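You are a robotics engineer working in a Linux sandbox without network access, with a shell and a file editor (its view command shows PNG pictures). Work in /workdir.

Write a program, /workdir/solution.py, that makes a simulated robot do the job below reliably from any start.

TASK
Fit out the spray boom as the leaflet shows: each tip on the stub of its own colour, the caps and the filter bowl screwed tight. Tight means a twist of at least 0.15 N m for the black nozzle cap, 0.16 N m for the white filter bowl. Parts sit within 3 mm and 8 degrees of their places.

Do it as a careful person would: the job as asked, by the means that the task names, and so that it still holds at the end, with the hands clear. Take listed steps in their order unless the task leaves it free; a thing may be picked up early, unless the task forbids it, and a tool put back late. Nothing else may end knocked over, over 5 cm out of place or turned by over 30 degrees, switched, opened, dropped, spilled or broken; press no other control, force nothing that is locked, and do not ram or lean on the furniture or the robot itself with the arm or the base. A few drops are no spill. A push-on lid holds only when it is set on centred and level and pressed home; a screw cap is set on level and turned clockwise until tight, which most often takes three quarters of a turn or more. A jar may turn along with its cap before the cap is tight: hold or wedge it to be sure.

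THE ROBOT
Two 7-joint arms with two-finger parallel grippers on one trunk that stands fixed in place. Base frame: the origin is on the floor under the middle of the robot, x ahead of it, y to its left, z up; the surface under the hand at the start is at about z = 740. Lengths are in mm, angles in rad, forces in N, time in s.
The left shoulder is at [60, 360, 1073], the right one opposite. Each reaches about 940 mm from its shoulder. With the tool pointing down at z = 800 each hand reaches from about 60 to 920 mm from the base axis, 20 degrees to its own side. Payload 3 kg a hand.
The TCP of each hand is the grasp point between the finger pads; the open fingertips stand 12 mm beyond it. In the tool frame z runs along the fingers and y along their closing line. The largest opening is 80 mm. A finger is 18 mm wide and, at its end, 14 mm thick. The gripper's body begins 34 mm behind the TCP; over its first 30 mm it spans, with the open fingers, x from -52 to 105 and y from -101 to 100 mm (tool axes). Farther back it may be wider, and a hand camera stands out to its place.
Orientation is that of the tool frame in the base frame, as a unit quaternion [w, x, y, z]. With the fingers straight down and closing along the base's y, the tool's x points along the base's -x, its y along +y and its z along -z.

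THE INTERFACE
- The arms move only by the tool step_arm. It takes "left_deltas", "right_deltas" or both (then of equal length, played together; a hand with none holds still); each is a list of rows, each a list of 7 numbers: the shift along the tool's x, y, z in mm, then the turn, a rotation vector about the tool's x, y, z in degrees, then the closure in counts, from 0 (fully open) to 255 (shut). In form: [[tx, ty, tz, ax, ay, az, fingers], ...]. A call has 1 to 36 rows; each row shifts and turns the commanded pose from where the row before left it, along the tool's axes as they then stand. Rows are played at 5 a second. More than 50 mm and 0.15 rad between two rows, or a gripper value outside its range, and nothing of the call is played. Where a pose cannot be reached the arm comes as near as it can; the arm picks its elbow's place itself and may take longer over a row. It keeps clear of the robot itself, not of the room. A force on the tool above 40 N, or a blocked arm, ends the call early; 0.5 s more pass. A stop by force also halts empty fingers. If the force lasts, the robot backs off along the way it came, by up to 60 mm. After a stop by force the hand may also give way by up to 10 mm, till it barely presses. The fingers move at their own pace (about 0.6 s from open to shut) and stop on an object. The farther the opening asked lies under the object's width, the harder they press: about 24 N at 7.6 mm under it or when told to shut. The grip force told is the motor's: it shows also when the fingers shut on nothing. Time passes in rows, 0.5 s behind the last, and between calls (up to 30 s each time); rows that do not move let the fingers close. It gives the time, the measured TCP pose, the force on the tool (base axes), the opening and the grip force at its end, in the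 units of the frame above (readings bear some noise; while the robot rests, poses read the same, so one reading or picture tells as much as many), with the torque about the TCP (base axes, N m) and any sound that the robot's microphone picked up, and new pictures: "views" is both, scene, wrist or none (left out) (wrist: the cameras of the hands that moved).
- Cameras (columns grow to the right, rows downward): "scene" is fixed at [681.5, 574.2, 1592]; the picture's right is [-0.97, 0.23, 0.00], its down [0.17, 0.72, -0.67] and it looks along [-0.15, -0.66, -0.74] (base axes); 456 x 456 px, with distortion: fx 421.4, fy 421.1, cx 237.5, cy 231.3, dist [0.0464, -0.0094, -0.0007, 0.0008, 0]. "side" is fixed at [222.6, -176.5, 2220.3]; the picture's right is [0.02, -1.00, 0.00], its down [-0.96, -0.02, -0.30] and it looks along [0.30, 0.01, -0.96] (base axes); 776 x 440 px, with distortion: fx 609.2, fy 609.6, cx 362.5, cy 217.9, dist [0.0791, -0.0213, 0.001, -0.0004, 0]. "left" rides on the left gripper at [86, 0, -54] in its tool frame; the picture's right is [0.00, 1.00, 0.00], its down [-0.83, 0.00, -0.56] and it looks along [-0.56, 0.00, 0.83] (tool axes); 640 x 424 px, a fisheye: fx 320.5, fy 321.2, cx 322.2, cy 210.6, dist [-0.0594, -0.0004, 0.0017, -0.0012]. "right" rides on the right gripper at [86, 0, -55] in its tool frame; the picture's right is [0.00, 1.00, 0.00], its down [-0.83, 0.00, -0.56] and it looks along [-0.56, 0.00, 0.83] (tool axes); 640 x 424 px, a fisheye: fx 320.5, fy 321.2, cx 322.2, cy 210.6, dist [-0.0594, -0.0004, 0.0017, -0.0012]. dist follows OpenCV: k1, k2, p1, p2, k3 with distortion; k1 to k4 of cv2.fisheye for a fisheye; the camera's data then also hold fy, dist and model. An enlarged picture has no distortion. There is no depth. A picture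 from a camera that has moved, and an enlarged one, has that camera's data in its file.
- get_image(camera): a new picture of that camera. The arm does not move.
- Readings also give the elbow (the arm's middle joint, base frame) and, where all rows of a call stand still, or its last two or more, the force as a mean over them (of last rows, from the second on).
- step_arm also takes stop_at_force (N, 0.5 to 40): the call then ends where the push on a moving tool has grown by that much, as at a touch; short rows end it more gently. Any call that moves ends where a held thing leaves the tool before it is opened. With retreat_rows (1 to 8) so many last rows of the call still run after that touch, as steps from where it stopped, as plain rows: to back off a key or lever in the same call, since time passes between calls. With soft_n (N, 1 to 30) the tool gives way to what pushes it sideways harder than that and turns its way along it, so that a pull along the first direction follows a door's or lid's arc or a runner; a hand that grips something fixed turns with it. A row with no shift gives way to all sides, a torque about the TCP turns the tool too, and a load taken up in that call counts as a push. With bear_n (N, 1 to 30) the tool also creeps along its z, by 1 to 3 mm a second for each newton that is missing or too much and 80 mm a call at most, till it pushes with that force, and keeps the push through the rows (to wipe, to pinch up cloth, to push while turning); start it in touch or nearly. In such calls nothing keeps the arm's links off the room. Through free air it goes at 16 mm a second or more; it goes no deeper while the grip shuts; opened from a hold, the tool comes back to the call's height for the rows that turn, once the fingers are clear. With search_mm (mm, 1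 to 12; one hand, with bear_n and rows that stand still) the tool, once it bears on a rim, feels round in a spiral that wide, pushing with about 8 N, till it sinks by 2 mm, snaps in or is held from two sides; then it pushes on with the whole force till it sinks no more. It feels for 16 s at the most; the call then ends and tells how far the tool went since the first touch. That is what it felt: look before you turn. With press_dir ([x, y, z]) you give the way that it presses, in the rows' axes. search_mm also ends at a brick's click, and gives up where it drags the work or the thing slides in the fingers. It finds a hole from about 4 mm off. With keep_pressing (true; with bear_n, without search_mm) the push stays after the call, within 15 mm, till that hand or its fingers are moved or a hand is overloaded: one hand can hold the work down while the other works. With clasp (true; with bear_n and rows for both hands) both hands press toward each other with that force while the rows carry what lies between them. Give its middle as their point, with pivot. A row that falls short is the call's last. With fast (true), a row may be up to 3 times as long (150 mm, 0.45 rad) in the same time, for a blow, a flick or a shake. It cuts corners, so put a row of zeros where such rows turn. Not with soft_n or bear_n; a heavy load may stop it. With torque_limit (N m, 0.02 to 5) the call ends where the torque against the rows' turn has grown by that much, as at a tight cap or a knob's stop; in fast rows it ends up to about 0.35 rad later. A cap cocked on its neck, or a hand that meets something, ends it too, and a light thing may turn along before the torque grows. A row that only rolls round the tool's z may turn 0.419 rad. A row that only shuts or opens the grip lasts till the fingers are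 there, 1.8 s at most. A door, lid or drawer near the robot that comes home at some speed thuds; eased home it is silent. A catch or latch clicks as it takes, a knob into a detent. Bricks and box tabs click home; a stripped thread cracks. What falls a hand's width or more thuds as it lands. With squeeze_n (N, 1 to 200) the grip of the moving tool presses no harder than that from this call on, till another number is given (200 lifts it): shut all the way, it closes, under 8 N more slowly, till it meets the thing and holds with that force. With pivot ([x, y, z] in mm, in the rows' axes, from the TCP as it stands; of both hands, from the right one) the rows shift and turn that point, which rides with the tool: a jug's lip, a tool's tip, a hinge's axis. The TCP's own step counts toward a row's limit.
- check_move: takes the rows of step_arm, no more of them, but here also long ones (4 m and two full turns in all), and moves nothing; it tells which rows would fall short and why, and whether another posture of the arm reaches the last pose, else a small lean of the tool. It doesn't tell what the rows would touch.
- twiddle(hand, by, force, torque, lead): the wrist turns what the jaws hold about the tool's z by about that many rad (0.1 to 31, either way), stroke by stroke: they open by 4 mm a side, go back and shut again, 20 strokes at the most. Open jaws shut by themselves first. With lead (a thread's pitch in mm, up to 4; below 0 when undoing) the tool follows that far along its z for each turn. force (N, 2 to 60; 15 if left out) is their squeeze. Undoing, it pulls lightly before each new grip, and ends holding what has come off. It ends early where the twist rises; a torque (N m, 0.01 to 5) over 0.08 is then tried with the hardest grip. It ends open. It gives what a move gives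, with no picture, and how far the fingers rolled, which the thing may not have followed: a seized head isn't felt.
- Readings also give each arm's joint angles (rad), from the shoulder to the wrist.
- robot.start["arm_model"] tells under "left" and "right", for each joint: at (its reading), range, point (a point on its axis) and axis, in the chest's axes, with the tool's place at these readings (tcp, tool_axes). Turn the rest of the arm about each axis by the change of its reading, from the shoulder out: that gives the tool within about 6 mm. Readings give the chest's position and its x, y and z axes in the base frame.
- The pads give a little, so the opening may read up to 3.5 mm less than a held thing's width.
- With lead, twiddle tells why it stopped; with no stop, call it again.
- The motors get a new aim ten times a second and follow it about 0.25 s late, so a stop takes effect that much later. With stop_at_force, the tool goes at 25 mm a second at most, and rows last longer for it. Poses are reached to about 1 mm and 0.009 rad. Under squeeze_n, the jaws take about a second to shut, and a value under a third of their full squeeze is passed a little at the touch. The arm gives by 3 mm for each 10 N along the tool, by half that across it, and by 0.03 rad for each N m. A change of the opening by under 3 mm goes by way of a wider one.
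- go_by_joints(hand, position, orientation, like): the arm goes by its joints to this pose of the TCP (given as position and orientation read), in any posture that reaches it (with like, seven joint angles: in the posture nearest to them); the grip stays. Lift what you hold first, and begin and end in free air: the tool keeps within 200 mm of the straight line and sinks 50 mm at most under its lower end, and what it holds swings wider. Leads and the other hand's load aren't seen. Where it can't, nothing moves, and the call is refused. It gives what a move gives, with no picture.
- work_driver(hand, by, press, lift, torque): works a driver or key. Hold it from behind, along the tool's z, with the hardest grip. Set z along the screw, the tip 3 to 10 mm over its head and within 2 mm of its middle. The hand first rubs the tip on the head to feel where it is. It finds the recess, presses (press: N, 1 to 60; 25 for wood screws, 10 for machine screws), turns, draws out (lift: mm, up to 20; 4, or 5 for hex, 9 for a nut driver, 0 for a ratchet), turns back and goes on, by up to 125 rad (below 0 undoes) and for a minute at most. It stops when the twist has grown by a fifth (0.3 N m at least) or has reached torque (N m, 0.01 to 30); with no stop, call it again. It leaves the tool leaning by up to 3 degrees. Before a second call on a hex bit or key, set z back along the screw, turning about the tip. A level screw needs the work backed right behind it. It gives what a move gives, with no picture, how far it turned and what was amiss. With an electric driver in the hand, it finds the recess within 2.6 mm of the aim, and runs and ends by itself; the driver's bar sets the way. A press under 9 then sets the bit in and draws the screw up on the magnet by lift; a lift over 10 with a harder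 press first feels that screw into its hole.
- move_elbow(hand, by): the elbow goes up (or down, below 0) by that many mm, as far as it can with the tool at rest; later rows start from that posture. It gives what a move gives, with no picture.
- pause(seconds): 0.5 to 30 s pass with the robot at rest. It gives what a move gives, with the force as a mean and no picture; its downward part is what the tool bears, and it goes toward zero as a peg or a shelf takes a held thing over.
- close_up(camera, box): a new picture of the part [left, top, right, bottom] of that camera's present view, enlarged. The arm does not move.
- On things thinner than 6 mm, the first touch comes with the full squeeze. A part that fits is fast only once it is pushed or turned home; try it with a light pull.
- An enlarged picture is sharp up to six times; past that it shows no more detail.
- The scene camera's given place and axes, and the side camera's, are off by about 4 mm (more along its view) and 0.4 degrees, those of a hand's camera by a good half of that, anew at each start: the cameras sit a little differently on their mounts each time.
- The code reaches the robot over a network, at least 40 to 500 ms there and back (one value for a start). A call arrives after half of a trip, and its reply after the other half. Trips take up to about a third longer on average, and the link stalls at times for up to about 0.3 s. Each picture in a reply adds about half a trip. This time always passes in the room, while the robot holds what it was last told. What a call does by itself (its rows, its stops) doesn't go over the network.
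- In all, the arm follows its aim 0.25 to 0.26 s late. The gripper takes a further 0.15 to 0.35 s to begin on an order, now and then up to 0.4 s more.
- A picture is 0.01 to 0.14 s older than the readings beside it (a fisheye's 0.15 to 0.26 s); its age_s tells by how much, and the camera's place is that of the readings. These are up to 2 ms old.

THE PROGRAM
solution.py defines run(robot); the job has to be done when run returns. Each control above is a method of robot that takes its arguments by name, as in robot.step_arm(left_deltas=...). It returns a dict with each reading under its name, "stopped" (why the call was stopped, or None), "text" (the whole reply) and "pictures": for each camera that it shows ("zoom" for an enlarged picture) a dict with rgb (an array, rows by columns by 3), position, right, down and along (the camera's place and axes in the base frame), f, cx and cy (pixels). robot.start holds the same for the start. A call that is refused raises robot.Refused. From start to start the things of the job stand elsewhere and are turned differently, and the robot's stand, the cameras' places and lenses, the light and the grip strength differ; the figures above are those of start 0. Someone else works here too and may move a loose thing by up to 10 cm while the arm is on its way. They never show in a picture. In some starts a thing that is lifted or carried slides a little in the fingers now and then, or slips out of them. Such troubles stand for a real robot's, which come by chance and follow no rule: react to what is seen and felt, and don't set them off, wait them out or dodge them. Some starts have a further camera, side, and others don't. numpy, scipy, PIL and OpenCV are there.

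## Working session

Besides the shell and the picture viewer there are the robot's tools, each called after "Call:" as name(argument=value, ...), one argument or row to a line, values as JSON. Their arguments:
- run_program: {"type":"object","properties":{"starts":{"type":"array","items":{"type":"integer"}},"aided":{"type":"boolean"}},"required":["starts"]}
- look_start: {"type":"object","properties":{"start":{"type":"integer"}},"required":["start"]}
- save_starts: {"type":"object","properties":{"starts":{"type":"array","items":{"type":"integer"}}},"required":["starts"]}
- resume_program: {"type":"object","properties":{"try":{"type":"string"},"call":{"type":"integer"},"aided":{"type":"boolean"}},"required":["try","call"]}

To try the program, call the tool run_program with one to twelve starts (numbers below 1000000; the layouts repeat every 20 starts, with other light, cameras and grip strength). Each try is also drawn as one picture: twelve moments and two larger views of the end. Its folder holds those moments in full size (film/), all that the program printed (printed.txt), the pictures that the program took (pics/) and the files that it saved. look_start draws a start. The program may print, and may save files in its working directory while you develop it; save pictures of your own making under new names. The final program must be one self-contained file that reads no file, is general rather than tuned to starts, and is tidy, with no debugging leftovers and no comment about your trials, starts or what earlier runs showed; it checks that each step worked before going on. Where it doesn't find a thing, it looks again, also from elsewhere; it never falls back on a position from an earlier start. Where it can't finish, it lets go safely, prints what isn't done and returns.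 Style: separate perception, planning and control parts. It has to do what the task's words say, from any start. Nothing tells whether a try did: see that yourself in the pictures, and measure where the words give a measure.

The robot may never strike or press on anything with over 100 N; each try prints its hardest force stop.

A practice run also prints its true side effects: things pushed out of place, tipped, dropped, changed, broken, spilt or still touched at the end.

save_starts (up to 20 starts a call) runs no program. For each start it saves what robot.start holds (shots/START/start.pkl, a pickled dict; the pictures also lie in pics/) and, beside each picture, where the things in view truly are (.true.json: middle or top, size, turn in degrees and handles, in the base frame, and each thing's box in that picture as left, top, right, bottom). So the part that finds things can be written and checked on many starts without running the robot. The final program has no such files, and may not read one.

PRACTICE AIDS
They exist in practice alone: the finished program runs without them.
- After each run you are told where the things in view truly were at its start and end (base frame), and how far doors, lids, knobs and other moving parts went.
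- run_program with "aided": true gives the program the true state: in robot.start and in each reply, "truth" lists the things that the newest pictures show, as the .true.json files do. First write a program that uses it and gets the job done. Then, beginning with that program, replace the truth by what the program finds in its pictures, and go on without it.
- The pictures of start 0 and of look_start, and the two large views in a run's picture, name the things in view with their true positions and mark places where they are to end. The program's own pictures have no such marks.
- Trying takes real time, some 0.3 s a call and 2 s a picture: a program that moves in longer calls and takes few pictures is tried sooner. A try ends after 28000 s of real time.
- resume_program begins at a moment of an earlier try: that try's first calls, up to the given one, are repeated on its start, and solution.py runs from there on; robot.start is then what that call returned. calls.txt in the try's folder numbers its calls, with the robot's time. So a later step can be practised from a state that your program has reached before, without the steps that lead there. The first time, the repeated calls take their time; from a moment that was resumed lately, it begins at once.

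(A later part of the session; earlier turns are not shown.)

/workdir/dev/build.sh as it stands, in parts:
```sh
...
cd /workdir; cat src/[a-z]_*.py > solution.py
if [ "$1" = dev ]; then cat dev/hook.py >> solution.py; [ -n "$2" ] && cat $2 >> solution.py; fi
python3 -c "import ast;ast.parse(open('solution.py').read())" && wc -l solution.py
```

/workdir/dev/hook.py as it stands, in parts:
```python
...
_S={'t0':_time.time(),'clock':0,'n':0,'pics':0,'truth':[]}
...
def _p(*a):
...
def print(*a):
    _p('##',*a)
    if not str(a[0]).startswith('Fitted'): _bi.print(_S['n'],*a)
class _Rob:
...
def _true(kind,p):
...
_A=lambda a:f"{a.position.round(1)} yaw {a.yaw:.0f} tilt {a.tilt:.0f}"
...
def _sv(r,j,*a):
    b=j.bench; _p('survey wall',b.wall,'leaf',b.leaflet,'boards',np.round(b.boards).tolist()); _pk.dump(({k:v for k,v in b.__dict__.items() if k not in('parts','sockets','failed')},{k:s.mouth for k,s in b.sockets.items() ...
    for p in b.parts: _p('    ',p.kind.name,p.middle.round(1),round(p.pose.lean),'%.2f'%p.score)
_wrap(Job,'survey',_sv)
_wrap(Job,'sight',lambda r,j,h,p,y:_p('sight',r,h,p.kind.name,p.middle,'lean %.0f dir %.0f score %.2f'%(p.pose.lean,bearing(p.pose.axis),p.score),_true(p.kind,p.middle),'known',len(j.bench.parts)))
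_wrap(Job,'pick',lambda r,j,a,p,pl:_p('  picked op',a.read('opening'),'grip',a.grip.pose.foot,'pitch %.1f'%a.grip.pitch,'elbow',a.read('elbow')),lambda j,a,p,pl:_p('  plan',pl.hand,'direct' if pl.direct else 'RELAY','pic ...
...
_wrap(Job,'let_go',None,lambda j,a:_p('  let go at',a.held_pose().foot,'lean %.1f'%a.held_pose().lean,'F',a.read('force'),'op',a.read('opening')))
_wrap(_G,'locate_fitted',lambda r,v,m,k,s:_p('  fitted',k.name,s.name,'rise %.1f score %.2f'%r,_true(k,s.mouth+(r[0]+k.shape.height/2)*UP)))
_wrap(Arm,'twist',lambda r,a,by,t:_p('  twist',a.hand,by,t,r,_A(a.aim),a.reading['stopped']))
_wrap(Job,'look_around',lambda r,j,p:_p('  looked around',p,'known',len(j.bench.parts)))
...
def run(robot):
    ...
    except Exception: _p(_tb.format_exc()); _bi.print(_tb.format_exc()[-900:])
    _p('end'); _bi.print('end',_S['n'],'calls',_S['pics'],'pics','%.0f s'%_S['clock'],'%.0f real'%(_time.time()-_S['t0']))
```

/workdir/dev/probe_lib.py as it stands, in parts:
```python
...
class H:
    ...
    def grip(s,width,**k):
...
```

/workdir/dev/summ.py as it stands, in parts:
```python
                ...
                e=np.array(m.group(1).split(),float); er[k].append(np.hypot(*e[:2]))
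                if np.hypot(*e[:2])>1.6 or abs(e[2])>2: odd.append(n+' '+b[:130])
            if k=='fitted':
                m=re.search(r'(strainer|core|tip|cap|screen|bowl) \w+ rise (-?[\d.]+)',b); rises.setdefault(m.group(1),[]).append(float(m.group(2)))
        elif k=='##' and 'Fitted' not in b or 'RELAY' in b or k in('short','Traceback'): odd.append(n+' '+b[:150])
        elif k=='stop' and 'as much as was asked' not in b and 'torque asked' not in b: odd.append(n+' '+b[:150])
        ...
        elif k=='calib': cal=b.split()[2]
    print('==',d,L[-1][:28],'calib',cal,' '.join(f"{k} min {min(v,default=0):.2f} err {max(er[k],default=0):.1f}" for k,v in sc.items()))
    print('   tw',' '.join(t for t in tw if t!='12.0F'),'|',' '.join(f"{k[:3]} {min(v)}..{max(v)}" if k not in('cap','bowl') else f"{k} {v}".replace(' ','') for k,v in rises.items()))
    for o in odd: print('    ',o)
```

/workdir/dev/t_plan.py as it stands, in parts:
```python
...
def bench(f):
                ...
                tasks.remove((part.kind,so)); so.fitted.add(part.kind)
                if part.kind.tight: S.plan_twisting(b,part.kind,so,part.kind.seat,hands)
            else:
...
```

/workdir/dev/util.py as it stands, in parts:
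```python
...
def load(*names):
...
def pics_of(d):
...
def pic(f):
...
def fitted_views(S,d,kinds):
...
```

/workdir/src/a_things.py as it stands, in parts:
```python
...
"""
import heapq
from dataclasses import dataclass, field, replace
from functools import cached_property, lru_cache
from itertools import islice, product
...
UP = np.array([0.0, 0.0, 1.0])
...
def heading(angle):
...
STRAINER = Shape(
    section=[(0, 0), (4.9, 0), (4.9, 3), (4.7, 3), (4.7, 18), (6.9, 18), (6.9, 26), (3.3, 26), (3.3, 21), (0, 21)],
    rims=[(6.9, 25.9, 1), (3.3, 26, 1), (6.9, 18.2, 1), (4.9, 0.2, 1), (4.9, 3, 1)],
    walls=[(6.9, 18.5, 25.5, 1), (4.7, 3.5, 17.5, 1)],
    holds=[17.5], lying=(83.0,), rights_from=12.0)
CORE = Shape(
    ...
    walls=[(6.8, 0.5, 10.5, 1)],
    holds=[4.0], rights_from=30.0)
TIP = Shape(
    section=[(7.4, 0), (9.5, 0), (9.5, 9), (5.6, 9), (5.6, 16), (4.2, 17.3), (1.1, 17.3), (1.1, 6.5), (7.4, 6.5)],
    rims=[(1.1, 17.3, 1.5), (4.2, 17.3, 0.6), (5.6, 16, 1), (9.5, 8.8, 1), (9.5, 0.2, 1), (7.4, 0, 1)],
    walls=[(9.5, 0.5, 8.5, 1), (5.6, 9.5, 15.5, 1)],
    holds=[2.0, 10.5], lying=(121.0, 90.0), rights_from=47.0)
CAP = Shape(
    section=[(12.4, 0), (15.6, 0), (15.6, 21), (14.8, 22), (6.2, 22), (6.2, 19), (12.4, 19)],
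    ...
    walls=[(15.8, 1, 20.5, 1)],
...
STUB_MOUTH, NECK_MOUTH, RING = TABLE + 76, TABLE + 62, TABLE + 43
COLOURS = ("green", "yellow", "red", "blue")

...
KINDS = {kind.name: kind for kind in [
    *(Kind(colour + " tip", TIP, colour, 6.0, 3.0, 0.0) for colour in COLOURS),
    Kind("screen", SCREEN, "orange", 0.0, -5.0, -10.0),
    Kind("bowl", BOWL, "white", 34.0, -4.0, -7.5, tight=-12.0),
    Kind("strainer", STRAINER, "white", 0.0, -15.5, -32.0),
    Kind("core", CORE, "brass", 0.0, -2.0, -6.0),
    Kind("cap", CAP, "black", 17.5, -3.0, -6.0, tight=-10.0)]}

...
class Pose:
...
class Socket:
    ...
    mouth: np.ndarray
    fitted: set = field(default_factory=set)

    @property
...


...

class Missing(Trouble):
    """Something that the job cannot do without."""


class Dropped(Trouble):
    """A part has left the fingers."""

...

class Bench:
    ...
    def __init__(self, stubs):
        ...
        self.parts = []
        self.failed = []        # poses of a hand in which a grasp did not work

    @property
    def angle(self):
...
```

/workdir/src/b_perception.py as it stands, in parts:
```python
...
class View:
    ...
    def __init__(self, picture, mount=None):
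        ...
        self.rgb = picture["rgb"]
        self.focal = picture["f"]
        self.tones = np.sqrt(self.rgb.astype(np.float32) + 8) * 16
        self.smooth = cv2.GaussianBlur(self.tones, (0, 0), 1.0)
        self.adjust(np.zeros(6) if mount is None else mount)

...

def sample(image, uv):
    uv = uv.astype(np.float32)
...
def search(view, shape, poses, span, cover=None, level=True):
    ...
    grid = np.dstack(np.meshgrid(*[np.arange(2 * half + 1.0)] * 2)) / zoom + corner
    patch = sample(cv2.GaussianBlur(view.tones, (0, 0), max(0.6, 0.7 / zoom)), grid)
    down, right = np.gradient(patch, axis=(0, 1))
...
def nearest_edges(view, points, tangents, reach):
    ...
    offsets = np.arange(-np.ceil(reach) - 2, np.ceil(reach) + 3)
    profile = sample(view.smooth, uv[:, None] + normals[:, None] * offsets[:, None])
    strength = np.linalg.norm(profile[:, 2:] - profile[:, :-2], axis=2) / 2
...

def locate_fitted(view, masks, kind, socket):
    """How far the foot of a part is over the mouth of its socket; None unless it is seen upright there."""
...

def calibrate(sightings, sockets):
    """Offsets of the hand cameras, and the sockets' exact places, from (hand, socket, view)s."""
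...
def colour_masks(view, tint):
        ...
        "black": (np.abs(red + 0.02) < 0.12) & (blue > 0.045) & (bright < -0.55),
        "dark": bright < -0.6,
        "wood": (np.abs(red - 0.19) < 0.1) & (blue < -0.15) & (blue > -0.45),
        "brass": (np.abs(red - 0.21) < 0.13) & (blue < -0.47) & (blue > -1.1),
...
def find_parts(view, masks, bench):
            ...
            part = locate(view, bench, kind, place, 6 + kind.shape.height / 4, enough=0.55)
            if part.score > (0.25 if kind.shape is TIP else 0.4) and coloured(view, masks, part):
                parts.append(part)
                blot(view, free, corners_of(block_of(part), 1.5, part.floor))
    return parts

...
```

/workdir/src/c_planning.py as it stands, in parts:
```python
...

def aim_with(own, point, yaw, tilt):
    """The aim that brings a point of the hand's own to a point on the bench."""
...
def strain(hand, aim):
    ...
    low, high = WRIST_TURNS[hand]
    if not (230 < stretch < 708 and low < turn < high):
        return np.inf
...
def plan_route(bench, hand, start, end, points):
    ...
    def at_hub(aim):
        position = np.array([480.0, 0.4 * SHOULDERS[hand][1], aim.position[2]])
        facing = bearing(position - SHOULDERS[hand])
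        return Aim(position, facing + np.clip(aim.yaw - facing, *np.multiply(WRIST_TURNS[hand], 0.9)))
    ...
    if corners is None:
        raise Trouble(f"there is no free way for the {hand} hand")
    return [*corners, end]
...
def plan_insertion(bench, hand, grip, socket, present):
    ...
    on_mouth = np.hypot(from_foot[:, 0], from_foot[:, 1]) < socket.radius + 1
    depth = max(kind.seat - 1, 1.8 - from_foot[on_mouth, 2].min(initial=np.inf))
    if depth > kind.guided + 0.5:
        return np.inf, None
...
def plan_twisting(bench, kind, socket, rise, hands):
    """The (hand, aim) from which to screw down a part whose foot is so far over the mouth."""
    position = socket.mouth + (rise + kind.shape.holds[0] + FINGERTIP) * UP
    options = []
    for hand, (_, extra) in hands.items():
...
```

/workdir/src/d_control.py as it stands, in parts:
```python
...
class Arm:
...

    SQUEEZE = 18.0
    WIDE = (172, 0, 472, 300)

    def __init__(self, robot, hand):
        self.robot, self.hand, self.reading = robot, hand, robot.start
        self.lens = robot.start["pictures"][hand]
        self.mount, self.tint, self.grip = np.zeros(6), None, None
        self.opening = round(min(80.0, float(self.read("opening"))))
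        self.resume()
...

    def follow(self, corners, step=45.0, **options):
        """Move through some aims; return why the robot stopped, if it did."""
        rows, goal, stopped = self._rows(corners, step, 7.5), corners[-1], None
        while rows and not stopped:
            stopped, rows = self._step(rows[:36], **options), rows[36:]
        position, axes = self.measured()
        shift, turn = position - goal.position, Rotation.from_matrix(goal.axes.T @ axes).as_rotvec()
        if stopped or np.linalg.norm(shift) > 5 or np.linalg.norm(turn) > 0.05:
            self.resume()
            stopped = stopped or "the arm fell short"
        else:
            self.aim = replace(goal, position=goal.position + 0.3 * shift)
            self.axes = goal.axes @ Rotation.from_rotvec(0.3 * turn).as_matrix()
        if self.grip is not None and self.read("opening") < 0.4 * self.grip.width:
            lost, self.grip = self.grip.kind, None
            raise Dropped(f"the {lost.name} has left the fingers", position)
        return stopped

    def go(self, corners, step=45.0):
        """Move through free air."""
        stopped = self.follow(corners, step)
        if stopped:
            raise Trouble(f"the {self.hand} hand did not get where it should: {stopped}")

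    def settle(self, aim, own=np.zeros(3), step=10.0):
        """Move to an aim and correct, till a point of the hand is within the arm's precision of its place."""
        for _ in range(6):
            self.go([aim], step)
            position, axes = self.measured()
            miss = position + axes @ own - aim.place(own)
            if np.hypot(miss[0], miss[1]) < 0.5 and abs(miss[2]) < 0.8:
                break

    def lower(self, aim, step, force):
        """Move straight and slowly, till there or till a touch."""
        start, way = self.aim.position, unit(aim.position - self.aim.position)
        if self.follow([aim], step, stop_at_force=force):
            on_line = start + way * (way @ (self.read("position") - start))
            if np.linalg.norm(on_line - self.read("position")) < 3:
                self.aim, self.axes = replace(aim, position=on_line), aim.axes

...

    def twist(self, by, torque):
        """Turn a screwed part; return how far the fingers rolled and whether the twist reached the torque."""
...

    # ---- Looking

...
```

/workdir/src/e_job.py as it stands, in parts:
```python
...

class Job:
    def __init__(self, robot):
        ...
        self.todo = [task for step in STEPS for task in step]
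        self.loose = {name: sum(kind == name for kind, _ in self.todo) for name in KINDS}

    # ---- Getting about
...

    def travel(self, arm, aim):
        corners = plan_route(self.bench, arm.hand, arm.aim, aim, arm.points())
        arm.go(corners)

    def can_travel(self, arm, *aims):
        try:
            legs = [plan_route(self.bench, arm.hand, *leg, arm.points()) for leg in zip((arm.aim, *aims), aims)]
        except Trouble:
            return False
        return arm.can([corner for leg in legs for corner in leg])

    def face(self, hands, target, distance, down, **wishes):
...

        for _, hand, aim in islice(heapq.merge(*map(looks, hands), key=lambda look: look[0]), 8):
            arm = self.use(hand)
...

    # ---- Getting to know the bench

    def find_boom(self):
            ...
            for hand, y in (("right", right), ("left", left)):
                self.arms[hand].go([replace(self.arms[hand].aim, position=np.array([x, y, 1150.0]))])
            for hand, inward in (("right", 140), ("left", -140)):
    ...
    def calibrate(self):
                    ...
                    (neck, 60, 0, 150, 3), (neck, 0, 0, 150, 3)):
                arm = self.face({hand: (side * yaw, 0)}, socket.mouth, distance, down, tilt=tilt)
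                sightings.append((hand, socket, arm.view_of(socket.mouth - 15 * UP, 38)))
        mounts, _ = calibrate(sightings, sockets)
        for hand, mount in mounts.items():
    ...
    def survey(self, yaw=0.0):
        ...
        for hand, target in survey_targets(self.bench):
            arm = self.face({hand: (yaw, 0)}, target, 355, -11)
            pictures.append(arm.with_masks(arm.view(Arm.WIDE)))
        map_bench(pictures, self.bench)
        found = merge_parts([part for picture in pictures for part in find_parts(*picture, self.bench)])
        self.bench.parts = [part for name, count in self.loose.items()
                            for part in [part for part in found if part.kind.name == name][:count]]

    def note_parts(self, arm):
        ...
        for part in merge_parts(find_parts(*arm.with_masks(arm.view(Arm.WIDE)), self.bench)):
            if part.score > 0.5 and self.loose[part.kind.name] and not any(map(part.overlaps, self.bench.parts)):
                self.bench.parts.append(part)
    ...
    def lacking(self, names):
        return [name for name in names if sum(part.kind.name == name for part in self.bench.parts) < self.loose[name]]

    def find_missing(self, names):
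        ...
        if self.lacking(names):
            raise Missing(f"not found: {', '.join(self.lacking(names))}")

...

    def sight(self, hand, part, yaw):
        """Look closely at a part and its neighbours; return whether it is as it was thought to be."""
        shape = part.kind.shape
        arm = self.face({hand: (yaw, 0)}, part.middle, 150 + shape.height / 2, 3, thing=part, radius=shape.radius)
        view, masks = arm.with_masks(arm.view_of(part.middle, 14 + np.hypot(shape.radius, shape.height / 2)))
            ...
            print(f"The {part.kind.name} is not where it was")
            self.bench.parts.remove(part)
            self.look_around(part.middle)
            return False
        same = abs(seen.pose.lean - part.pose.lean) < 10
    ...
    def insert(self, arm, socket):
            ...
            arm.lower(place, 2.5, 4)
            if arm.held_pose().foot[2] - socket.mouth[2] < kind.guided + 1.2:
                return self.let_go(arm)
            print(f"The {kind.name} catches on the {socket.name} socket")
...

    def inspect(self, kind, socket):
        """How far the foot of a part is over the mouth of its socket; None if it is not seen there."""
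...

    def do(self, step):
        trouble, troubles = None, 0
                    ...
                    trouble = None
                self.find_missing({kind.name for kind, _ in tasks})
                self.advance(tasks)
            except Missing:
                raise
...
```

```bash
cd /workdir/dev; cat > t_fit4.py <<'E'
from util import *
S=load(); A=[];E=[]
def stat(v,so):
    k=S.KINDS['strainer']; t=S.tints(v)[...,2]
    a=np.linspace(0,6.28,60); ring=lambda r,z: so.mouth+np.c_[r*np.cos(a),r*np.sin(a),z+0*a]
    out=np.ones(v.rgb.shape[:2],np.uint8); S.blot(v,out,S.outline(v,k.shape,S.Pose(so.mouth-32*S.UP),(so.shape,so.mouth))[0])
    wall=np.median(S.sample(t,v.project(ring(9.4,0))[None]))
    return np.median(t[out==0])-wall, np.percentile(t[out==0],75)-wall
for d in sorted(glob.glob('../runs/019_*')+glob.glob('../runs/020_*')):
    if not os.path.exists(d+'/bench.pkl'): continue
    B=pickle.load(open(d+'/bench.pkl','rb')); P=pics_of(d)
    for n,v,tint,k,so,rise,sc,t in fitted_views(S,d,['strainer']): A.append(stat(v,so))
    for i,n in enumerate(sorted(P)[6:24]):
        h='right' if i<9 else 'left'; v=S.View(pic(P[n]),B[3][h][0])
        name=min(B[1],key=lambda s:np.linalg.norm(v.project(B[1][s])-320))
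        if name!='filter': E.append(stat(v,S.Socket(name,S.STUB,B[1][name])))
for x in(A,E): print(len(x),np.percentile(x,[0,5,50,95,100],axis=0).T)
E
python3 t_fit4.py
```

```text
41 [[0.09 0.48 0.96 1.09 1.12]
 [0.54 0.72 1.23 1.33 1.36]]
140 [[-2.53 -2.18 -1.4  -0.87 -0.72]
 [-2.44 -2.09 -0.99 -0.37 -0.18]]
```

```bash
cd /workdir; python3 - <<'E'
def edit(p,*pairs):
    s=open(p).read()
    for a,b in pairs:
        if isinstance(a,tuple):
            i=s.index(a[0]); j=s.index(a[1],i); s=s[:i]+b+s[j:]
        else:
            assert s.count(a)==1,(p,a,s.count(a)); s=s.replace(a,b)
    open(p,'w').write(s)
open('dev/ed.py','w').write('''def edit(p,*pairs):
    p='/workdir/'+p; s=open(p).read()
    for a,b in pairs:
        if isinstance(a,tuple):
            assert s.count(a[0])==1,(p,a,s.count(a[0])); i=s.index(a[0]); j=s.index(a[1],i) if a[1] else len(s); s=s[:i]+b+s[j:]
        else:
            assert s.count(a)==1,(p,a,s.count(a)); s=s.replace(a,b)
    open(p,'w').write(s)
''')
edit('src/a_things.py',
("import heapq\n","import heapq\nfrom contextlib import suppress\n"),
("holds=[17.5]","holds=[19.0]"),("holds=[4.0]","holds=[6.0]"),
("colour, 6.0, 3.0, 0.0)","colour, 6.0, 4.2, 0.0)"),('"orange", 0.0, -5.0','"orange", 0.0, -4.0'),('34.0, -4.0, -7.5','34.0, -3.0, -7.5'),
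("0.0, -15.5, -32.0","0.0, -14.0, -32.0"),("0.0, -2.0, -6.0","0.0, -2.5, -6.0"),("17.5, -3.0, -6.0","17.5, -2.0, -6.0"),
("    fitted: set = field(default_factory=set)\n","    fitted: set = field(default_factory=set)        # the kinds that have been let go in or on it\n    turned: float = 0.0                             # how far its cap or bowl has been screwed (rad)\n"),
('class Dropped(Trouble):','class Stuck(Trouble):\n    """An arm does not get somewhere from where it is."""\n\n\nclass Dropped(Trouble):'),
("        self.failed = []        # poses of a hand in which a grasp did not work\n","        self.failed = []        # poses of a hand in which a grasp did not work\n        self.doubted = []       # parts that a closer look did not bear out\n"),
)
edit('src/b_perception.py',
(("def locate_fitted","def calibrate"),'''def locate_fitted(view, kind, socket):
    """How far the foot of a part is over the mouth of its socket; None unless it is seen upright there."""
    shape, mouth, lowest = kind.shape, socket.mouth, kind.seat if kind.tight is None else kind.tight
    cover = (TIP if shape is CAP else socket.shape, mouth)
    upright = [Pose(mouth + rise * UP) for rise in np.arange(lowest - 1, kind.meets + 1)]
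    cocked = [resting(shape, mouth, mouth[2] + lowest, *angles) for angles in product((16, 26), range(0, 360, 30))]
    pose, score = search(view, shape, upright, 0.6, cover)
    if score < max(0.45, search(view, shape, cocked, 1.5, cover)[1] - 0.08):
        return None
    pose = refine(view, shape, Pose(np.r_[mouth[:2], pose.foot[2]]), np.diag([0.1, 0.1, 1.0]), cover=cover)
    if shape is STRAINER and not lighter_than_mouth(view, outline(view, shape, pose, cover)[0], socket):
        return None
    return float(pose.foot[2] - mouth[2])


def lighter_than_mouth(view, points, socket):
    """Whether what lies within some points is lighter than the rim of a stub; its empty bore is darker."""
    brightness, outside = tints(view)[..., 2], np.ones(view.rgb.shape[:2], np.uint8)
    blot(view, outside, points)
    rim = view.project(socket.mouth + 9.4 * np.array([heading(angle) for angle in range(0, 360, 6)]))
    return not outside.all() and np.percentile(brightness[outside == 0], 75) > np.median(sample(brightness, rim[None])) + 0.15


'''),
('        "dark": bright < -0.6,\n',''),
("            if part.score > (0.25 if kind.shape is TIP else 0.4) and coloured(view, masks, part):\n                parts.append(part)\n",
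 "            if part.score > (0.25 if kind.shape is TIP else 0.4) and coloured(view, masks, part):\n                part.score -= 0.1 * sum(other.kind is kind and other.overlaps(part) for other in bench.doubted)\n                parts.append(part)\n"),
)
edit('src/c_planning.py',
("230 < stretch","265 < stretch"),
("1.8 - from_foot","1.2 - from_foot"),("if depth > kind.guided + 0.5:","if depth > kind.guided - 0.5:"),
("        position = np.array([480.0, 0.4 * SHOULDERS[hand][1], aim.position[2]])\n","        position = np.r_[HUBS[hand].position[:2], aim.position[2]]\n"),
('raise Trouble(f"there is no free way','raise Stuck(f"there is no free way'),
('def aim_with(own','HUBS = {"left": Aim(np.array([480.0, 150.0, 1000.0])), "right": Aim(np.array([480.0, -150.0, 1000.0]))}\nPARKED = {"left": Aim(np.array([390.0, 450.0, 1000.0])), "right": Aim(np.array([400.0, -380.0, 1000.0]))}\n\n\ndef aim_with(own'),
("    position = socket.mouth + (rise + kind.shape.holds[0] + FINGERTIP) * UP\n","    position = socket.mouth + (max(1.5, rise + kind.shape.holds[0]) + FINGERTIP) * UP\n"),
)
E
grep -n "def plan_twisting" -A3 src/c_planning.py
```

```text
393:def plan_twisting(bench, kind, socket, rise, hands):
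394-    """The (hand, aim) from which to screw down a part whose foot is so far over the mouth."""
395-    position = socket.mouth + (max(1.5, rise + kind.shape.holds[0]) + FINGERTIP) * UP
396-    options = []
```

```bash
cd /workdir; python3 - <<'E'
import sys; sys.path.insert(0,'dev')
from ed import edit
edit('src/c_planning.py',
(("def plan_twisting","    options = []\n    for hand, (_, extra)"),'''def plan_regrasp(kind, socket, rise, hands):
    """The (hand, aim) for holding from above a part whose foot is so far over the mouth of its socket."""
    height = rise + kind.shape.holds[0]
    if kind.shape.radius < socket.radius:
        height = max(height, 1.5)
    position = socket.mouth + (height + FINGERTIP) * UP
'''))
edit('src/d_control.py',
("    SQUEEZE = 18.0\n","    SQUEEZE, TWIST = 18.0, 0.22     # N, N m\n"),
('        self.lens = robot.start["pictures"][hand]\n','        self.lens = robot.start["pictures"][hand]\n        self.posture = self.read("joint angles").tolist()\n'),
(("    def follow(","    def settle("),'''    def follow(self, corners, step=45.0, **options):
        """Move through some aims; return whether the hand got to the last."""
        rows, goal, stopped = self._rows(corners, step, 7.5), corners[-1], None
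        while rows and not stopped:
            stopped, rows = self._step(rows[:36], **options), rows[36:]
        position, axes = self.measured()
        shift, turn = position - goal.position, Rotation.from_matrix(goal.axes.T @ axes).as_rotvec()
        there = not stopped and np.linalg.norm(shift) < 5 and np.linalg.norm(turn) < 0.05
        if there:
            self.aim = replace(goal, position=goal.position + 0.3 * shift)
            self.axes = goal.axes @ Rotation.from_rotvec(0.3 * turn).as_matrix()
        else:
            self.resume()
        if self.grip is not None and self.read("opening") < 0.4 * self.grip.width:
            lost, self.grip = self.grip.kind, None
            raise Dropped(f"the {lost.name} has left the fingers", position)
        return there

    def go(self, corners, step=45.0):
        """Move through free air."""
        if self.follow(corners, step):
            return
        if self.reading["stopped"]:
            raise Trouble(f"the {self.hand} hand was stopped: {self.reading['stopped']}")
        raise Stuck(f"the {self.hand} arm fell short")

    def unwind(self):
        """Rise into free air and take up the posture that the arm had at first."""
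        hub = HUBS[self.hand]
        self.follow([lifted(self.aim, self.points(), OVER_BOOM + 70)], 15)
        if self.aim.place(self.points())[:, 2].min() < OVER_BOOM:
            raise Trouble(f"the {self.hand} hand does not get up")
        self.follow([replace(self.aim, position=hub.position)])
        x, y, z, w = Rotation.from_matrix(hub.axes).as_quat().tolist()
        with suppress(self.robot.Refused):
            self.reading = self.robot.go_by_joints(
                hand=self.hand, position=hub.position.tolist(), orientation=[w, x, y, z], like=self.posture)
        self.resume()

'''),
("        if self.follow([aim], step, stop_at_force=force):\n","        if not self.follow([aim], step, stop_at_force=force):\n"),
(("    def twist(","    # ---- Looking"),'''    def twist(self, by):
        """Screw a part on, and rise from it; return how far the fingers rolled (rad) and whether it got stiff."""
        start = self.aim
        reply = self.reading = self.robot.twiddle(hand=self.hand, by=by, force=15, torque=self.TWIST, lead=LEAD)
        self.opening = round(min(80.0, float(self.read("opening"))))
        self.resume()
        self.follow([self.aim.raised(25), start.raised(25)], 8)
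        return abs(reply["fingers rolled"]), "torque" in (reply["stopped"] or "")

'''))
edit('src/a_things.py',('COLOURS = ("green"','LEAD = 1.3      # of the threads, for each turn\nCOLOURS = ("green"'))
edit('src/e_job.py',
(('PARKED = {','class Job'),''),
("        self.loose = {name: sum(kind == name for kind, _ in self.todo) for name in KINDS}\n",'''
    def loose(self, name):
        """How many parts of a kind are not on the boom yet."""
        return sum(kind == name and KINDS[kind] not in self.bench.sockets[socket].fitted for kind, socket in self.todo)
'''),
(("    def travel(","    def can_travel"),'''    def travel(self, arm, aim):
        """Go to an aim through free air; from a fresh posture, if the present one does not get there."""
        try:
            arm.go(plan_route(self.bench, arm.hand, arm.aim, aim, arm.points()))
        except Stuck:
            arm.unwind()
            arm.go(plan_route(self.bench, arm.hand, arm.aim, aim, arm.points()))

'''),
("        except Trouble:\n            return False\n        return arm.can","        except Stuck:\n            return False\n        return arm.can"),
(("        for _, hand, aim in islice(heapq.merge","    # ---- Getting to know"),'''        for _ in range(2):
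            for _, hand, aim in islice(heapq.merge(*map(looks, hands), key=lambda look: look[0]), 8):
                arm = self.use(hand)
                if self.can_travel(arm, aim):
                    self.travel(arm, aim)
                    return arm
            self.arms[self.active].unwind()
        raise Trouble("no hand gets to where it could see")

'''),
("self.arms[hand].go([replace(","self.arms[hand].follow([replace("),
('''                arm = self.face({hand: (side * yaw, 0)}, socket.mouth, distance, down, tilt=tilt)
                sightings.append((hand, socket, arm.view_of(socket.mouth - 15 * UP, 38)))
''','''                with suppress(Trouble):
                    arm = self.face({hand: (side * yaw, 0)}, socket.mouth, distance, down, tilt=tilt)
                    sightings.append((hand, socket, arm.view_of(socket.mouth - 15 * UP, 38)))
'''),
('''            arm = self.face({hand: (yaw, 0)}, target, 355, -11)
            pictures.append(arm.with_masks(arm.view(Arm.WIDE)))
''','''            with suppress(Trouble):
                arm = self.face({hand: (yaw, 0)}, target, 355, -11)
                pictures.append(arm.with_masks(arm.view(Arm.WIDE)))
'''),
('''        self.bench.parts = [part for name, count in self.loose.items()
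                            for part in [part for part in found if part.kind.name == name][:count]]
''','''        self.bench.parts = [part for name in KINDS
                            for part in [part for part in found if part.kind.name == name][:self.loose(name)]]
'''),
("self.loose[part.kind.name] and","self.loose(part.kind.name) and"),
("< self.loose[name]]","< self.loose(name)]"),
("            self.bench.parts.remove(part)\n            self.look_around","            self.bench.parts.remove(part)\n            self.bench.doubted.append(part)\n            self.look_around"),
("< kind.guided + 1.2:\n                return self.let_go(arm)","< kind.guided:\n                socket.fitted.add(kind)\n                return self.let_go(arm)"),
(("    def inspect(","    def do(self"),'''    def inspect(self, kind, socket, highest):
        """How far the foot of a part is over the mouth of its socket; None if it is not seen upright there.

        A part that seems to be higher than it should is looked at from other sides too.
        """
        target, rises = socket.mouth + max(0.0, kind.seat + kind.shape.height / 2) * UP, []
        for turn in (0, 50, -100):
            hands = {hand: (yaw + turn, extra) for hand, (yaw, extra) in self.hands().items()}
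            arm = self.face(hands, target, 135 + kind.shape.height, 2, thing=socket)
            rise = locate_fitted(arm.view_of(target, 14 + 0.7 * kind.shape.height), kind, socket)
            if rise is not None:
                rises.append(rise)
                if rise < highest:
                    break
        return min(rises, default=None)

    def over_fitted(self, kind, socket, rise):
        """Bring open fingers, pointing down, around a part on its socket; return their arm."""
        hand, aim = plan_regrasp(kind, socket, rise, self.hands())
        arm = self.use(hand)
        arm.open(2 * kind.shape.radius + 16)
        self.travel(arm, aim.raised(25))
        arm.lower(aim, 5, 5)
        if np.linalg.norm(arm.read("position") - aim.position) < 2.5:
            arm.settle(aim)
        return arm

    def seat(self, kind, socket):
        """See that a part which was let go sits as it should; if not, take it and put it in anew."""
        for _ in range(3):
            rise = self.inspect(kind, socket, kind.seat + 2.5)
            if rise is not None and rise < kind.seat + 2.5:
                return
            print(f"The {kind.name} does not sit right on the {socket.name} socket")
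            rise = kind.seat + 2 if rise is None else rise
            arm = self.over_fitted(kind, socket, rise)
            socket.fitted.remove(kind)
            if not arm.close(kind, Pose(socket.mouth + rise * UP), 2 * kind.shape.radius):
                arm.open(2 * kind.shape.radius + 16)
                raise Dropped(f"the {kind.name} is not on the {socket.name} socket", socket.mouth)
            self.insert(arm, socket)
        raise Trouble(f"the {kind.name} will not sit on the {socket.name} socket")

    def tighten(self, kind, socket):
        """Screw a part down till it takes well over the twist that is asked for, and see that it is home."""
        for _ in range(6):
            rise = max(kind.tight, kind.seat - socket.turned * LEAD / (2 * np.pi))
            rolled, stiff = self.over_fitted(kind, socket, rise).twist(12)
            socket.turned += rolled
            if stiff:
                run_down = socket.turned > 0.75 * (kind.seat - kind.tight) * 2 * np.pi / LEAD
                rise = self.inspect(kind, socket, kind.tight + 2.5)
                if run_down if rise is None else rise < kind.tight + 2.5:
                    return
        raise Hopeless(f"the {kind.name} on the {socket.name} socket does not screw down")

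    def complete(self, kind, socket):
        """Make sure of a part that has been let go on its socket."""
        if not socket.turned:
            self.seat(kind, socket)
        if kind.tight is not None:
            self.tighten(kind, socket)
        self.todo.remove((kind.name, socket.name))
        self.bench.parts = [part for part in self.bench.parts if self.loose(part.kind.name)]
        print(f"Fitted: {kind.name} on the {socket.name} socket")

    def fetch(self, tasks):
        """Bring one part to its socket, or nearer to it."""
        self.find_missing({kind.name for kind, _ in tasks})
        part, socket = plan_pairing(self.bench, tasks, self.hands())
        plan = next(plan_transfers(self.bench, part, socket, self.hands()), None)
        if plan is None:
            if self.sight(self.hands(), part):
                raise Trouble(f"there is no way to take the {part.kind.name}")
            return
        if not self.sight({plan.hand: (plan.pick.yaw, 0)}, part):
            return
        arm = self.arms[plan.hand]
        for plan in islice(plan_transfers(self.bench, part, socket, {arm.hand: (arm.aim.yaw, 0)}), 8):
            if self.can_travel(arm, plan.pick, plan.place):
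                break
            self.bench.failed.append(plan.pick)
        else:
            raise Trouble(f"the {arm.hand} hand cannot take the {part.kind.name}")
        self.pick(arm, part, plan)
        if plan.direct:
            self.insert(arm, socket)
        else:
            self.set_down(arm, shared=part.pose.lean < 10)

    def recover(self, trouble):
        """Bring the hand at work into the open and empty it, and look for a part that has fallen."""
        arm = self.arms[self.active]
        arm.unwind()
        if arm.grip is not None:
            self.set_down(arm, look=False)
        if isinstance(trouble, Dropped):
            self.look_around(trouble.position)

'''),
('''                self.find_missing({kind.name for kind, _ in tasks})
                self.advance(tasks)
            except Missing:''','''                begun = [(kind, socket) for kind, socket in tasks if kind in socket.fitted]
                if begun:
                    self.complete(*begun[0])
                else:
                    self.fetch(tasks)
            except Hopeless:'''),
("raise Missing(f\"not found","raise Hopeless(f\"not found"),
("    def sight(self, hand, part, yaw):","    def sight(self, hands, part):"),
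("self.face({hand: (yaw, 0)}, part.middle,","self.face(hands, part.middle,"),
)
edit('src/a_things.py',('class Missing(Trouble):\n    """Something that the job cannot do without."""','class Hopeless(Trouble):\n    """Trying again will not help."""'))
edit('dev/hook.py',
("lambda r,j,h,p,y:_p('sight',r,h,","lambda r,j,h,p:_p('sight',r,j.active,"),
("lambda r,v,m,k,s:_p('  fitted',k.name,s.name,'rise %.1f score %.2f'%r,_true(k,s.mouth+(r[0]+k.shape.height/2)*UP))","lambda r,v,k,s:_p('  fitted',k.name,s.name,'rise %.1f score %.2f'%((99,0) if r is None else (r,1)),_true(k,s.mouth+((k.seat if r is None else r)+k.shape.height/2)*UP))"),
("lambda r,a,by,t:_p('  twist',a.hand,by,t,r,_A(a.aim),a.reading['stopped']))","lambda r,a,by:_p('  twist',a.hand,by,r,_A(a.aim)))\n_wrap(Arm,'unwind',lambda r,a:_p('## unwound',a.hand,_A(a.aim),a.read('joint angles')),lambda a:_p('  unwinding',_A(a.aim),a.read('joint angles')))"),
("if k not in('parts','sockets','failed')","if k not in('parts','sockets','failed','doubted')"),
("    if not str(a[0]).startswith('Fitted'): _bi.print(_S['n'],*a)","    if str(a[0]).startswith(('Stopped','The boom','The hands')): _bi.print(_S['n'],*a)"),
)
edit('dev/t_plan.py',("S.plan_twisting(b,part.kind","S.plan_regrasp(part.kind"))
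E
dev/build.sh dev; python3 -m pyflakes solution.py 2>&1 | head; sed -n '/def do(self/,$p' src/e_job.py | head -50
```

```text
1810 solution.py
python3.13: No module named pyflakes
    def do(self, step):
        trouble, troubles = None, 0
        for _ in range(60):
            tasks = [(KINDS[kind], self.bench.sockets[socket]) for kind, socket in step if (kind, socket) in self.todo]
            if not tasks:
                return
            try:
                if trouble is not None:
                    self.recover(trouble)
                    trouble = None
                begun = [(kind, socket) for kind, socket in tasks if kind in socket.fitted]
                if begun:
                    self.complete(*begun[0])
                else:
                    self.fetch(tasks)
            except Hopeless:
                raise
            except Trouble as new:
                print(f"Trouble: {new}")
                trouble, troubles = new, troubles + 1
                if troubles > 12:
                    break
        raise Trouble("too many things went wrong")

    def finish(self):
        """Put down what is held and take the hands away."""
        for arm in sorted(self.arms.values(), key=lambda arm: arm.hand != self.active):
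            if self.bench is not None:
                if arm.grip is not None:
                    self.set_down(arm, look=False)
                self.park(arm)


def run(robot):
    job = Job(robot)
    try:
        job.find_boom()
        job.calibrate()
        job.survey()
        for step in STEPS:
            job.do(step)
    except (Trouble, robot.Refused) as trouble:
        print(f"Stopped: {trouble}")
    try:
        job.finish()
    except (Trouble, robot.Refused) as trouble:
        print(f"The hands are not put away: {trouble}")
    for kind, socket in job.todo:
        print(f"Not done: {kind} on the {socket} socket")
    if not job.todo:
```

Call:
run_program(
  starts=[2,3,4,5,8,9,11,12,13,14,15,17],
  aided=true,
)

```text
start 2: the simulator could not run this start; take another

start 3: the simulator could not run this start; take another

start 4: the simulator could not run this start; take another

start 5: the simulator could not run this start; take another

start 8: the simulator could not run this start; take another

start 9: the simulator could not run this start; take another

start 11: the simulator could not run this start; take another

start 12: the program did not end by itself; ended at 150 s after 119 calls; force stops 0; side effects: none; picture: runs/022_start12/film.png
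truly, at the start (base frame, mm): white nozzle strainer middle [827.0, 120.0, 753.0], turned -90.0 degrees; brass swirl core middle [603.0, 344.0, 766.0], turned -91.0 degrees; green nozzle tip middle [825.0, -471.0, 748.0], turned -137.0 degrees; white nozzle strainer middle [792.0, 61.0, 753.0], turned 11.0 degrees; brass swirl core middle [603.0, 298.0, 766.0], turned -91.0 degrees; yellow nozzle tip middle [545.0, -515.0, 748.0], turned 119.0 degrees; white nozzle strainer middle [782.0, 160.0, 753.0], turned 175.0 degrees; brass swirl core middle [602.0, 252.0, 766.0], turned -91.0 degrees; red nozzle tip middle [581.0, -315.0, 748.0], turned 83.0 degrees; white nozzle strainer middle [747.0, -77.0, 753.0], turned -102.0 degrees; brass swirl core middle [601.0, 206.0, 766.0], turned -91.0 degrees; blue nozzle tip middle [745.0, -560.0, 748.0], turned -179.0 degrees; orange filter screen middle [787.0, -146.0, 762.0], turned 155.0 degrees; black nozzle cap middle [724.0, -281.0, 751.0], turned 3.0 degrees; black nozzle cap middle [818.0, -233.0, 751.0], turned -159.0 degrees; black nozzle cap middle [832.0, -358.0, 751.0], turned 145.0 degrees
truly, at the end (base frame, mm): white nozzle strainer middle [827.0, 120.0, 753.0], turned -90.0 degrees; brass swirl core middle [603.0, 344.0, 766.0], turned -91.0 degrees; green nozzle tip middle [825.0, -471.0, 748.0], turned -137.0 degrees; white nozzle strainer middle [792.0, 61.0, 753.0], turned 11.0 degrees; brass swirl core middle [603.0, 298.0, 766.0], turned -91.0 degrees; yellow nozzle tip middle [545.0, -515.0, 748.0], turned 119.0 degrees; white nozzle strainer middle [782.0, 160.0, 753.0], turned 175.0 degrees; brass swirl core middle [602.0, 252.0, 766.0], turned -91.0 degrees; red nozzle tip middle [581.0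, -315.0, 748.0], turned 83.0 degrees; white nozzle strainer middle [747.0, -77.0, 753.0], turned -102.0 degrees; brass swirl core middle [601.0, 206.0, 766.0], turned -91.0 degrees; blue nozzle tip middle [745.0, -560.0, 748.0], turned -179.0 degrees; orange filter screen middle [787.0, -146.0, 762.0], turned 155.0 degrees; black nozzle cap middle [724.0, -281.0, 751.0], turned 3.0 degrees; black nozzle cap middle [818.0, -233.0, 751.0], turned -159.0 degrees; black nozzle cap middle [832.0, -358.0, 751.0], turned 145.0 degrees

start 13: the simulator could not run this start; take another

start 14: the simulator could not run this start; take another

start 15: the simulator could not run this start; take another

start 17: the simulator could not run this start; take another
```

```bash
cd /workdir; sed -i "s/m=re.search(r'\\\\((\[\\\\d.\]+), (\\\\w)',b)/m=re.search(r'\\\\(([\\\\d.]+), (\\\\w)',b)/" dev/summ.py; python3 - <<'E'
import sys; sys.path.insert(0,'/workdir/dev')
from ed import edit
edit('dev/summ.py',("if np.hypot(*e[:2])>1.6 or abs(e[2])>2:","if np.hypot(*e[:2])>2 or abs(e[2])>2 or (k=='fitted' and 'rise 99' in b):"),
("""' '.join(f"{k[:3]} {min(v)}..{max(v)}" if k not in('cap','bowl') else f"{k} {v}".replace(' ','') for k,v in rises.items()))""","""' '.join(f"{k[:3]} {min(v)}..{max(v)}" if k not in('cap','bowl') else f"{k} {max([x for x in v if x<-8] or [0])}" for k,v in rises.items()))"""),
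("and 'Fitted' not in b or","and 'Fitted' not in b and 'Not done' not in b and 'fitted out' not in b or"),
("or k in('short','Traceback')","or k in('Traceback',)"),
("""' '.join(f"{k} min {min(v,default=0):.2f} err {max(er[k],default=0):.1f}" for k,v in sc.items()))""","""' '.join(f"{k} {min(v,default=0):.2f}/{max(er[k],default=0):.1f}" for k,v in sc.items() if k!='fitted'),'OK' if 'fitted out' in L[-2] else 'FAILED')"""))
E
python3 dev/summ.py runs/022_start* | uniq -c | cut -c1-170 | sed 's/^ *1 //'
```

```text
Traceback (most recent call last):
  File "/workdir/dev/summ.py", line 21, in <module>
    print('==',d,L[-1][:28],'calib',cal,' '.join(f"{k} {min(v,default=0):.2f}/{max(er[k],default=0):.1f}" for k,v in sc.items() if k!='fitted'),'OK' if 'fitted out' in L[-2] else 'FAILED')
                                                                                                                                                                        ~^^^^
IndexError: list index out of range
```

```bash
cd /workdir; ls -la runs/022_start*/ | head -40; for d in runs/022_*; do echo $d $(tail -n1 $d/log.txt 2>/dev/null | cut -c1-100) $(tail -n2 $d/printed.txt 2>/dev/null | cut -c1-200); done; free -m; nproc; cat /sys/fs/cgroup/memory.max /sys/fs/cgroup/memory.peak /sys/fs/cgroup/memory.events 2>/dev/null; df -h /workdir /tmp | cat; ps aux --sort=-rss | head -5 | cut -c1-150
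```

```text
runs/022_start11/:
total 116
drwxr-xr-x  4 agent agent  4096 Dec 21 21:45 .
drwxr-xr-x 56 agent agent  4096 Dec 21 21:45 ..
drwxr-xr-x  2 agent agent  4096 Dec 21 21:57 .link
-rw-r--r--  1 agent agent   275 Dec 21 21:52 log.txt
-rw-r--r--  1 agent agent  5448 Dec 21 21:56 moves.txt
drwxr-xr-x  2 agent agent  4096 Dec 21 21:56 pics
-rw-r--r--  1 agent agent     0 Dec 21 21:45 printed.txt
-rw-r--r--  1 agent agent 87606 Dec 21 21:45 solution.py

runs/022_start12/:
total 1264
drwxr-xr-x  4 agent agent    4096 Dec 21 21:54 .
drwxr-xr-x 56 agent agent    4096 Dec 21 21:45 ..
-rw-r--r--  1 agent agent    2381 Jan  1  1970 calls.txt
drwxr-xr-x  2 agent agent    4096 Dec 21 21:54 film
-rw-r--r--  1 agent agent 1170447 Jan  1  1970 film.png
-rw-r--r--  1 agent agent     275 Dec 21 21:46 log.txt
-rw-r--r--  1 agent agent    5882 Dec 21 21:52 moves.txt
drwxr-xr-x  2 agent agent    4096 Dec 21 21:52 pics
-rw-r--r--  1 agent agent       0 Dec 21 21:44 printed.txt
-rw-r--r--  1 agent agent   87606 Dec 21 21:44 solution.py

runs/022_start13/:
total 168
drwxr-xr-x  4 agent agent  4096 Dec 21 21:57 .
drwxr-xr-x 56 agent agent  4096 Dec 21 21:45 ..
drwxr-xr-x  2 agent agent 12288 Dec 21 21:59 .link
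-rw-r--r--  1 agent agent 41202 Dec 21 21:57 bench.pkl
-rw-r--r--  1 agent agent  1730 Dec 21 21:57 log.txt
-rw-r--r--  1 agent agent  6157 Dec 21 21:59 moves.txt
drwxr-xr-x  2 agent agent  4096 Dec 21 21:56 pics
-rw-r--r--  1 agent agent     0 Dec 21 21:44 printed.txt
-rw-r--r--  1 agent agent 87606 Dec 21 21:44 solution.py

runs/022_start14/:
total 164
drwxr-xr-x  4 agent agent  4096 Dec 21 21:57 .
drwxr-xr-x 56 agent agent  4096 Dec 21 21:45 ..
runs/022_start11 [ 64 p 24 78s 387r] calib rms 0.86 {'left': ([2.92, -1.01, -4.25], [-0.9, -3.0, -2.0]), 'righ
runs/022_start12 [ 64 p 24 81s 137r] calib rms 0.76 {'left': ([-0.87, -0.83, 2.38], [4.9, 0.0, -3.9]), 'right'
runs/022_start13 [ 119 p 42 148s 755r] cap [ 494.7 -480.1 751. ] 0 0.75
runs/022_start14 [ 119 p 42 142s 722r] cap [ 482.8 -563.7 751. ] 0 0.65
runs/022_start15 [ 119 p 42 166s 734r] cap [473.4 1.5 751. ] 0 0.72
runs/022_start17 [ 119 p 42 148s 731r] cap [759.1 -85.5 751. ] 0 0.81
runs/022_start2 [ 64 p 24 87s 384r] calib rms 0.87 {'left': ([-1.15, 1.43, 0.55], [-2.5, 4.6, 1.0]), 'right':
runs/022_start3 [ 101 p 33 137s 456r] ## unwound right [ 480.2 -150.1 1000.1] yaw 0 tilt 0 [ 0.41 -0.14 0.05
runs/022_start4 [ 64 p 24 84s 388r] calib rms 0.61 {'left': ([3.07, 1.91, -1.23], [1.0, -0.2, -1.1]), 'right'
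runs/022_start5 [ 119 p 42 141s 526r] cap [ 532.1 -168.1 751. ] 0 0.75
runs/022_start8 [ 103 p 33 175s 474r] ## unwound left [480.4 149.9 999.7] yaw 0 tilt -0 [ 0.34 -0.14 0.13 2.4
runs/022_start9 [ 123 p 42 167s 742r] cap [ 757.1 -534.2 751. ] 0 0.81
               total        used        free      shared  buff/cache   available
Mem:            3987         310        3741          13         119        3676
Swap:              0           0           0
2
Filesystem      Size  Used Avail Use% Mounted on
/dev/vda        252G  3.0G   79G   4% /
/dev/vda        252G  3.0G   79G   4% /
USER       PID %CPU %MEM    VSZ   RSS TTY      STAT START   TIME COMMAND
root         1  0.6  0.3  67968 13504 ?        S<Ll 17:59   1:29 /process_api --firecracker-init --addr 0.0.0.0:2024 --max-ws-buffer-size 32768 --bloc
agent    12268  0.0  0.1   7112  4164 ?        R    22:00   0:00 ps aux --sort=-rss
agent      446  0.0  0.0   5992  3516 ?        Ss   17:59   0:00 bash /dev/fd/3
```

```bash
cd /workdir; python3 - <<'E'
import sys; sys.path.insert(0,'dev')
from ed import edit
edit('src/b_perception.py',
('''        self.focal = picture["f"]
        self.tones = np.sqrt(self.rgb.astype(np.float32) + 8) * 16
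        self.smooth = cv2.GaussianBlur(self.tones, (0, 0), 1.0)
''','''        self.focal = picture["f"]
'''),
('def sample(image, uv):','''@lru_cache(maxsize=3)
def tones(view, blur):
    """A picture, smoothed, on a scale that has about the same grain in light and shade."""
    return cv2.GaussianBlur(np.sqrt(view.rgb.astype(np.float32) + 8) * 16, (0, 0), blur)


def sample(image, uv):'''),
("sample(cv2.GaussianBlur(view.tones, (0, 0), max(0.6, 0.7 / zoom)), grid)","sample(tones(view, round(max(0.6, 0.7 / zoom), 1)), grid)"),
("sample(view.smooth, ","sample(tones(view, 1.0), "),
)
edit('src/d_control.py',
(("        position, axes = self.measured()\n        shift, turn = position - goal.position","        if there:"),'''        if not stopped and np.linalg.norm(self.read("position") - goal.position) > 2.5:
            stopped = self._step([self._rest()] * 2)
        position, axes = self.measured()
        shift, turn = position - goal.position, Rotation.from_matrix(goal.axes.T @ axes).as_rotvec()
        there = not stopped and np.linalg.norm(shift) < 6 and np.linalg.norm(turn) < 0.05
'''))
edit('dev/hook.py',("'%.0f real'%(_time.time()-_S['t0']))","'%.0f real'%(_time.time()-_S['t0']),'%.0f cpu'%_time.process_time(),__import__('resource').getrusage(0).ru_maxrss//1024,'MB')"))
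E
cd dev; python3 -m cProfile -s tottime t_mem.py | head -24 | cut -c1-150
```

```text
import 119 MB 2.8 s
0.8589719710200973
calib 176 MB 15.9 s
pics 254 MB 17.5 s
map 269 MB 18.5 s
parts 22 297 MB 89.2 s
         7305137 function calls (7282696 primitive calls) in 53.839 seconds

   Ordered by: internal time

   ncalls  tottime  percall  cumtime  percall filename:lineno(function)
     5073    5.262    0.001   16.516    0.003 sol:371(outline)
      455    4.508    0.010   29.403    0.065 sol:408(search)
   121074    3.862    0.000    3.862    0.000 {method 'reduce' of 'numpy.ufunc' objects}
    48706    3.327    0.000    4.508    0.000 _index_tricks_impl.py:344(__getitem__)
    42849    3.165    0.000    3.165    0.000 {method 'reshape' of 'numpy.ndarray' objects}
     5073    3.068    0.001    3.570    0.001 sol:63(contains)
    12258    2.058    0.000    6.218    0.001 sol:326(adjust)
      178    1.617    0.009    1.617    0.009 {GaussianBlur}
     3732    1.239    0.000    4.441    0.001 numeric.py:1002(tensordot)
    22664    1.191    0.000    1.238    0.000 sol:348(pixels)
     1697    0.985    0.001    0.985    0.001 {remap}
    28872    0.841    0.000    1.260    0.000 function_base.py:26(linspace)
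   507419    0.810    0.000    0.811    0.000 {built-in method numpy.array}
```

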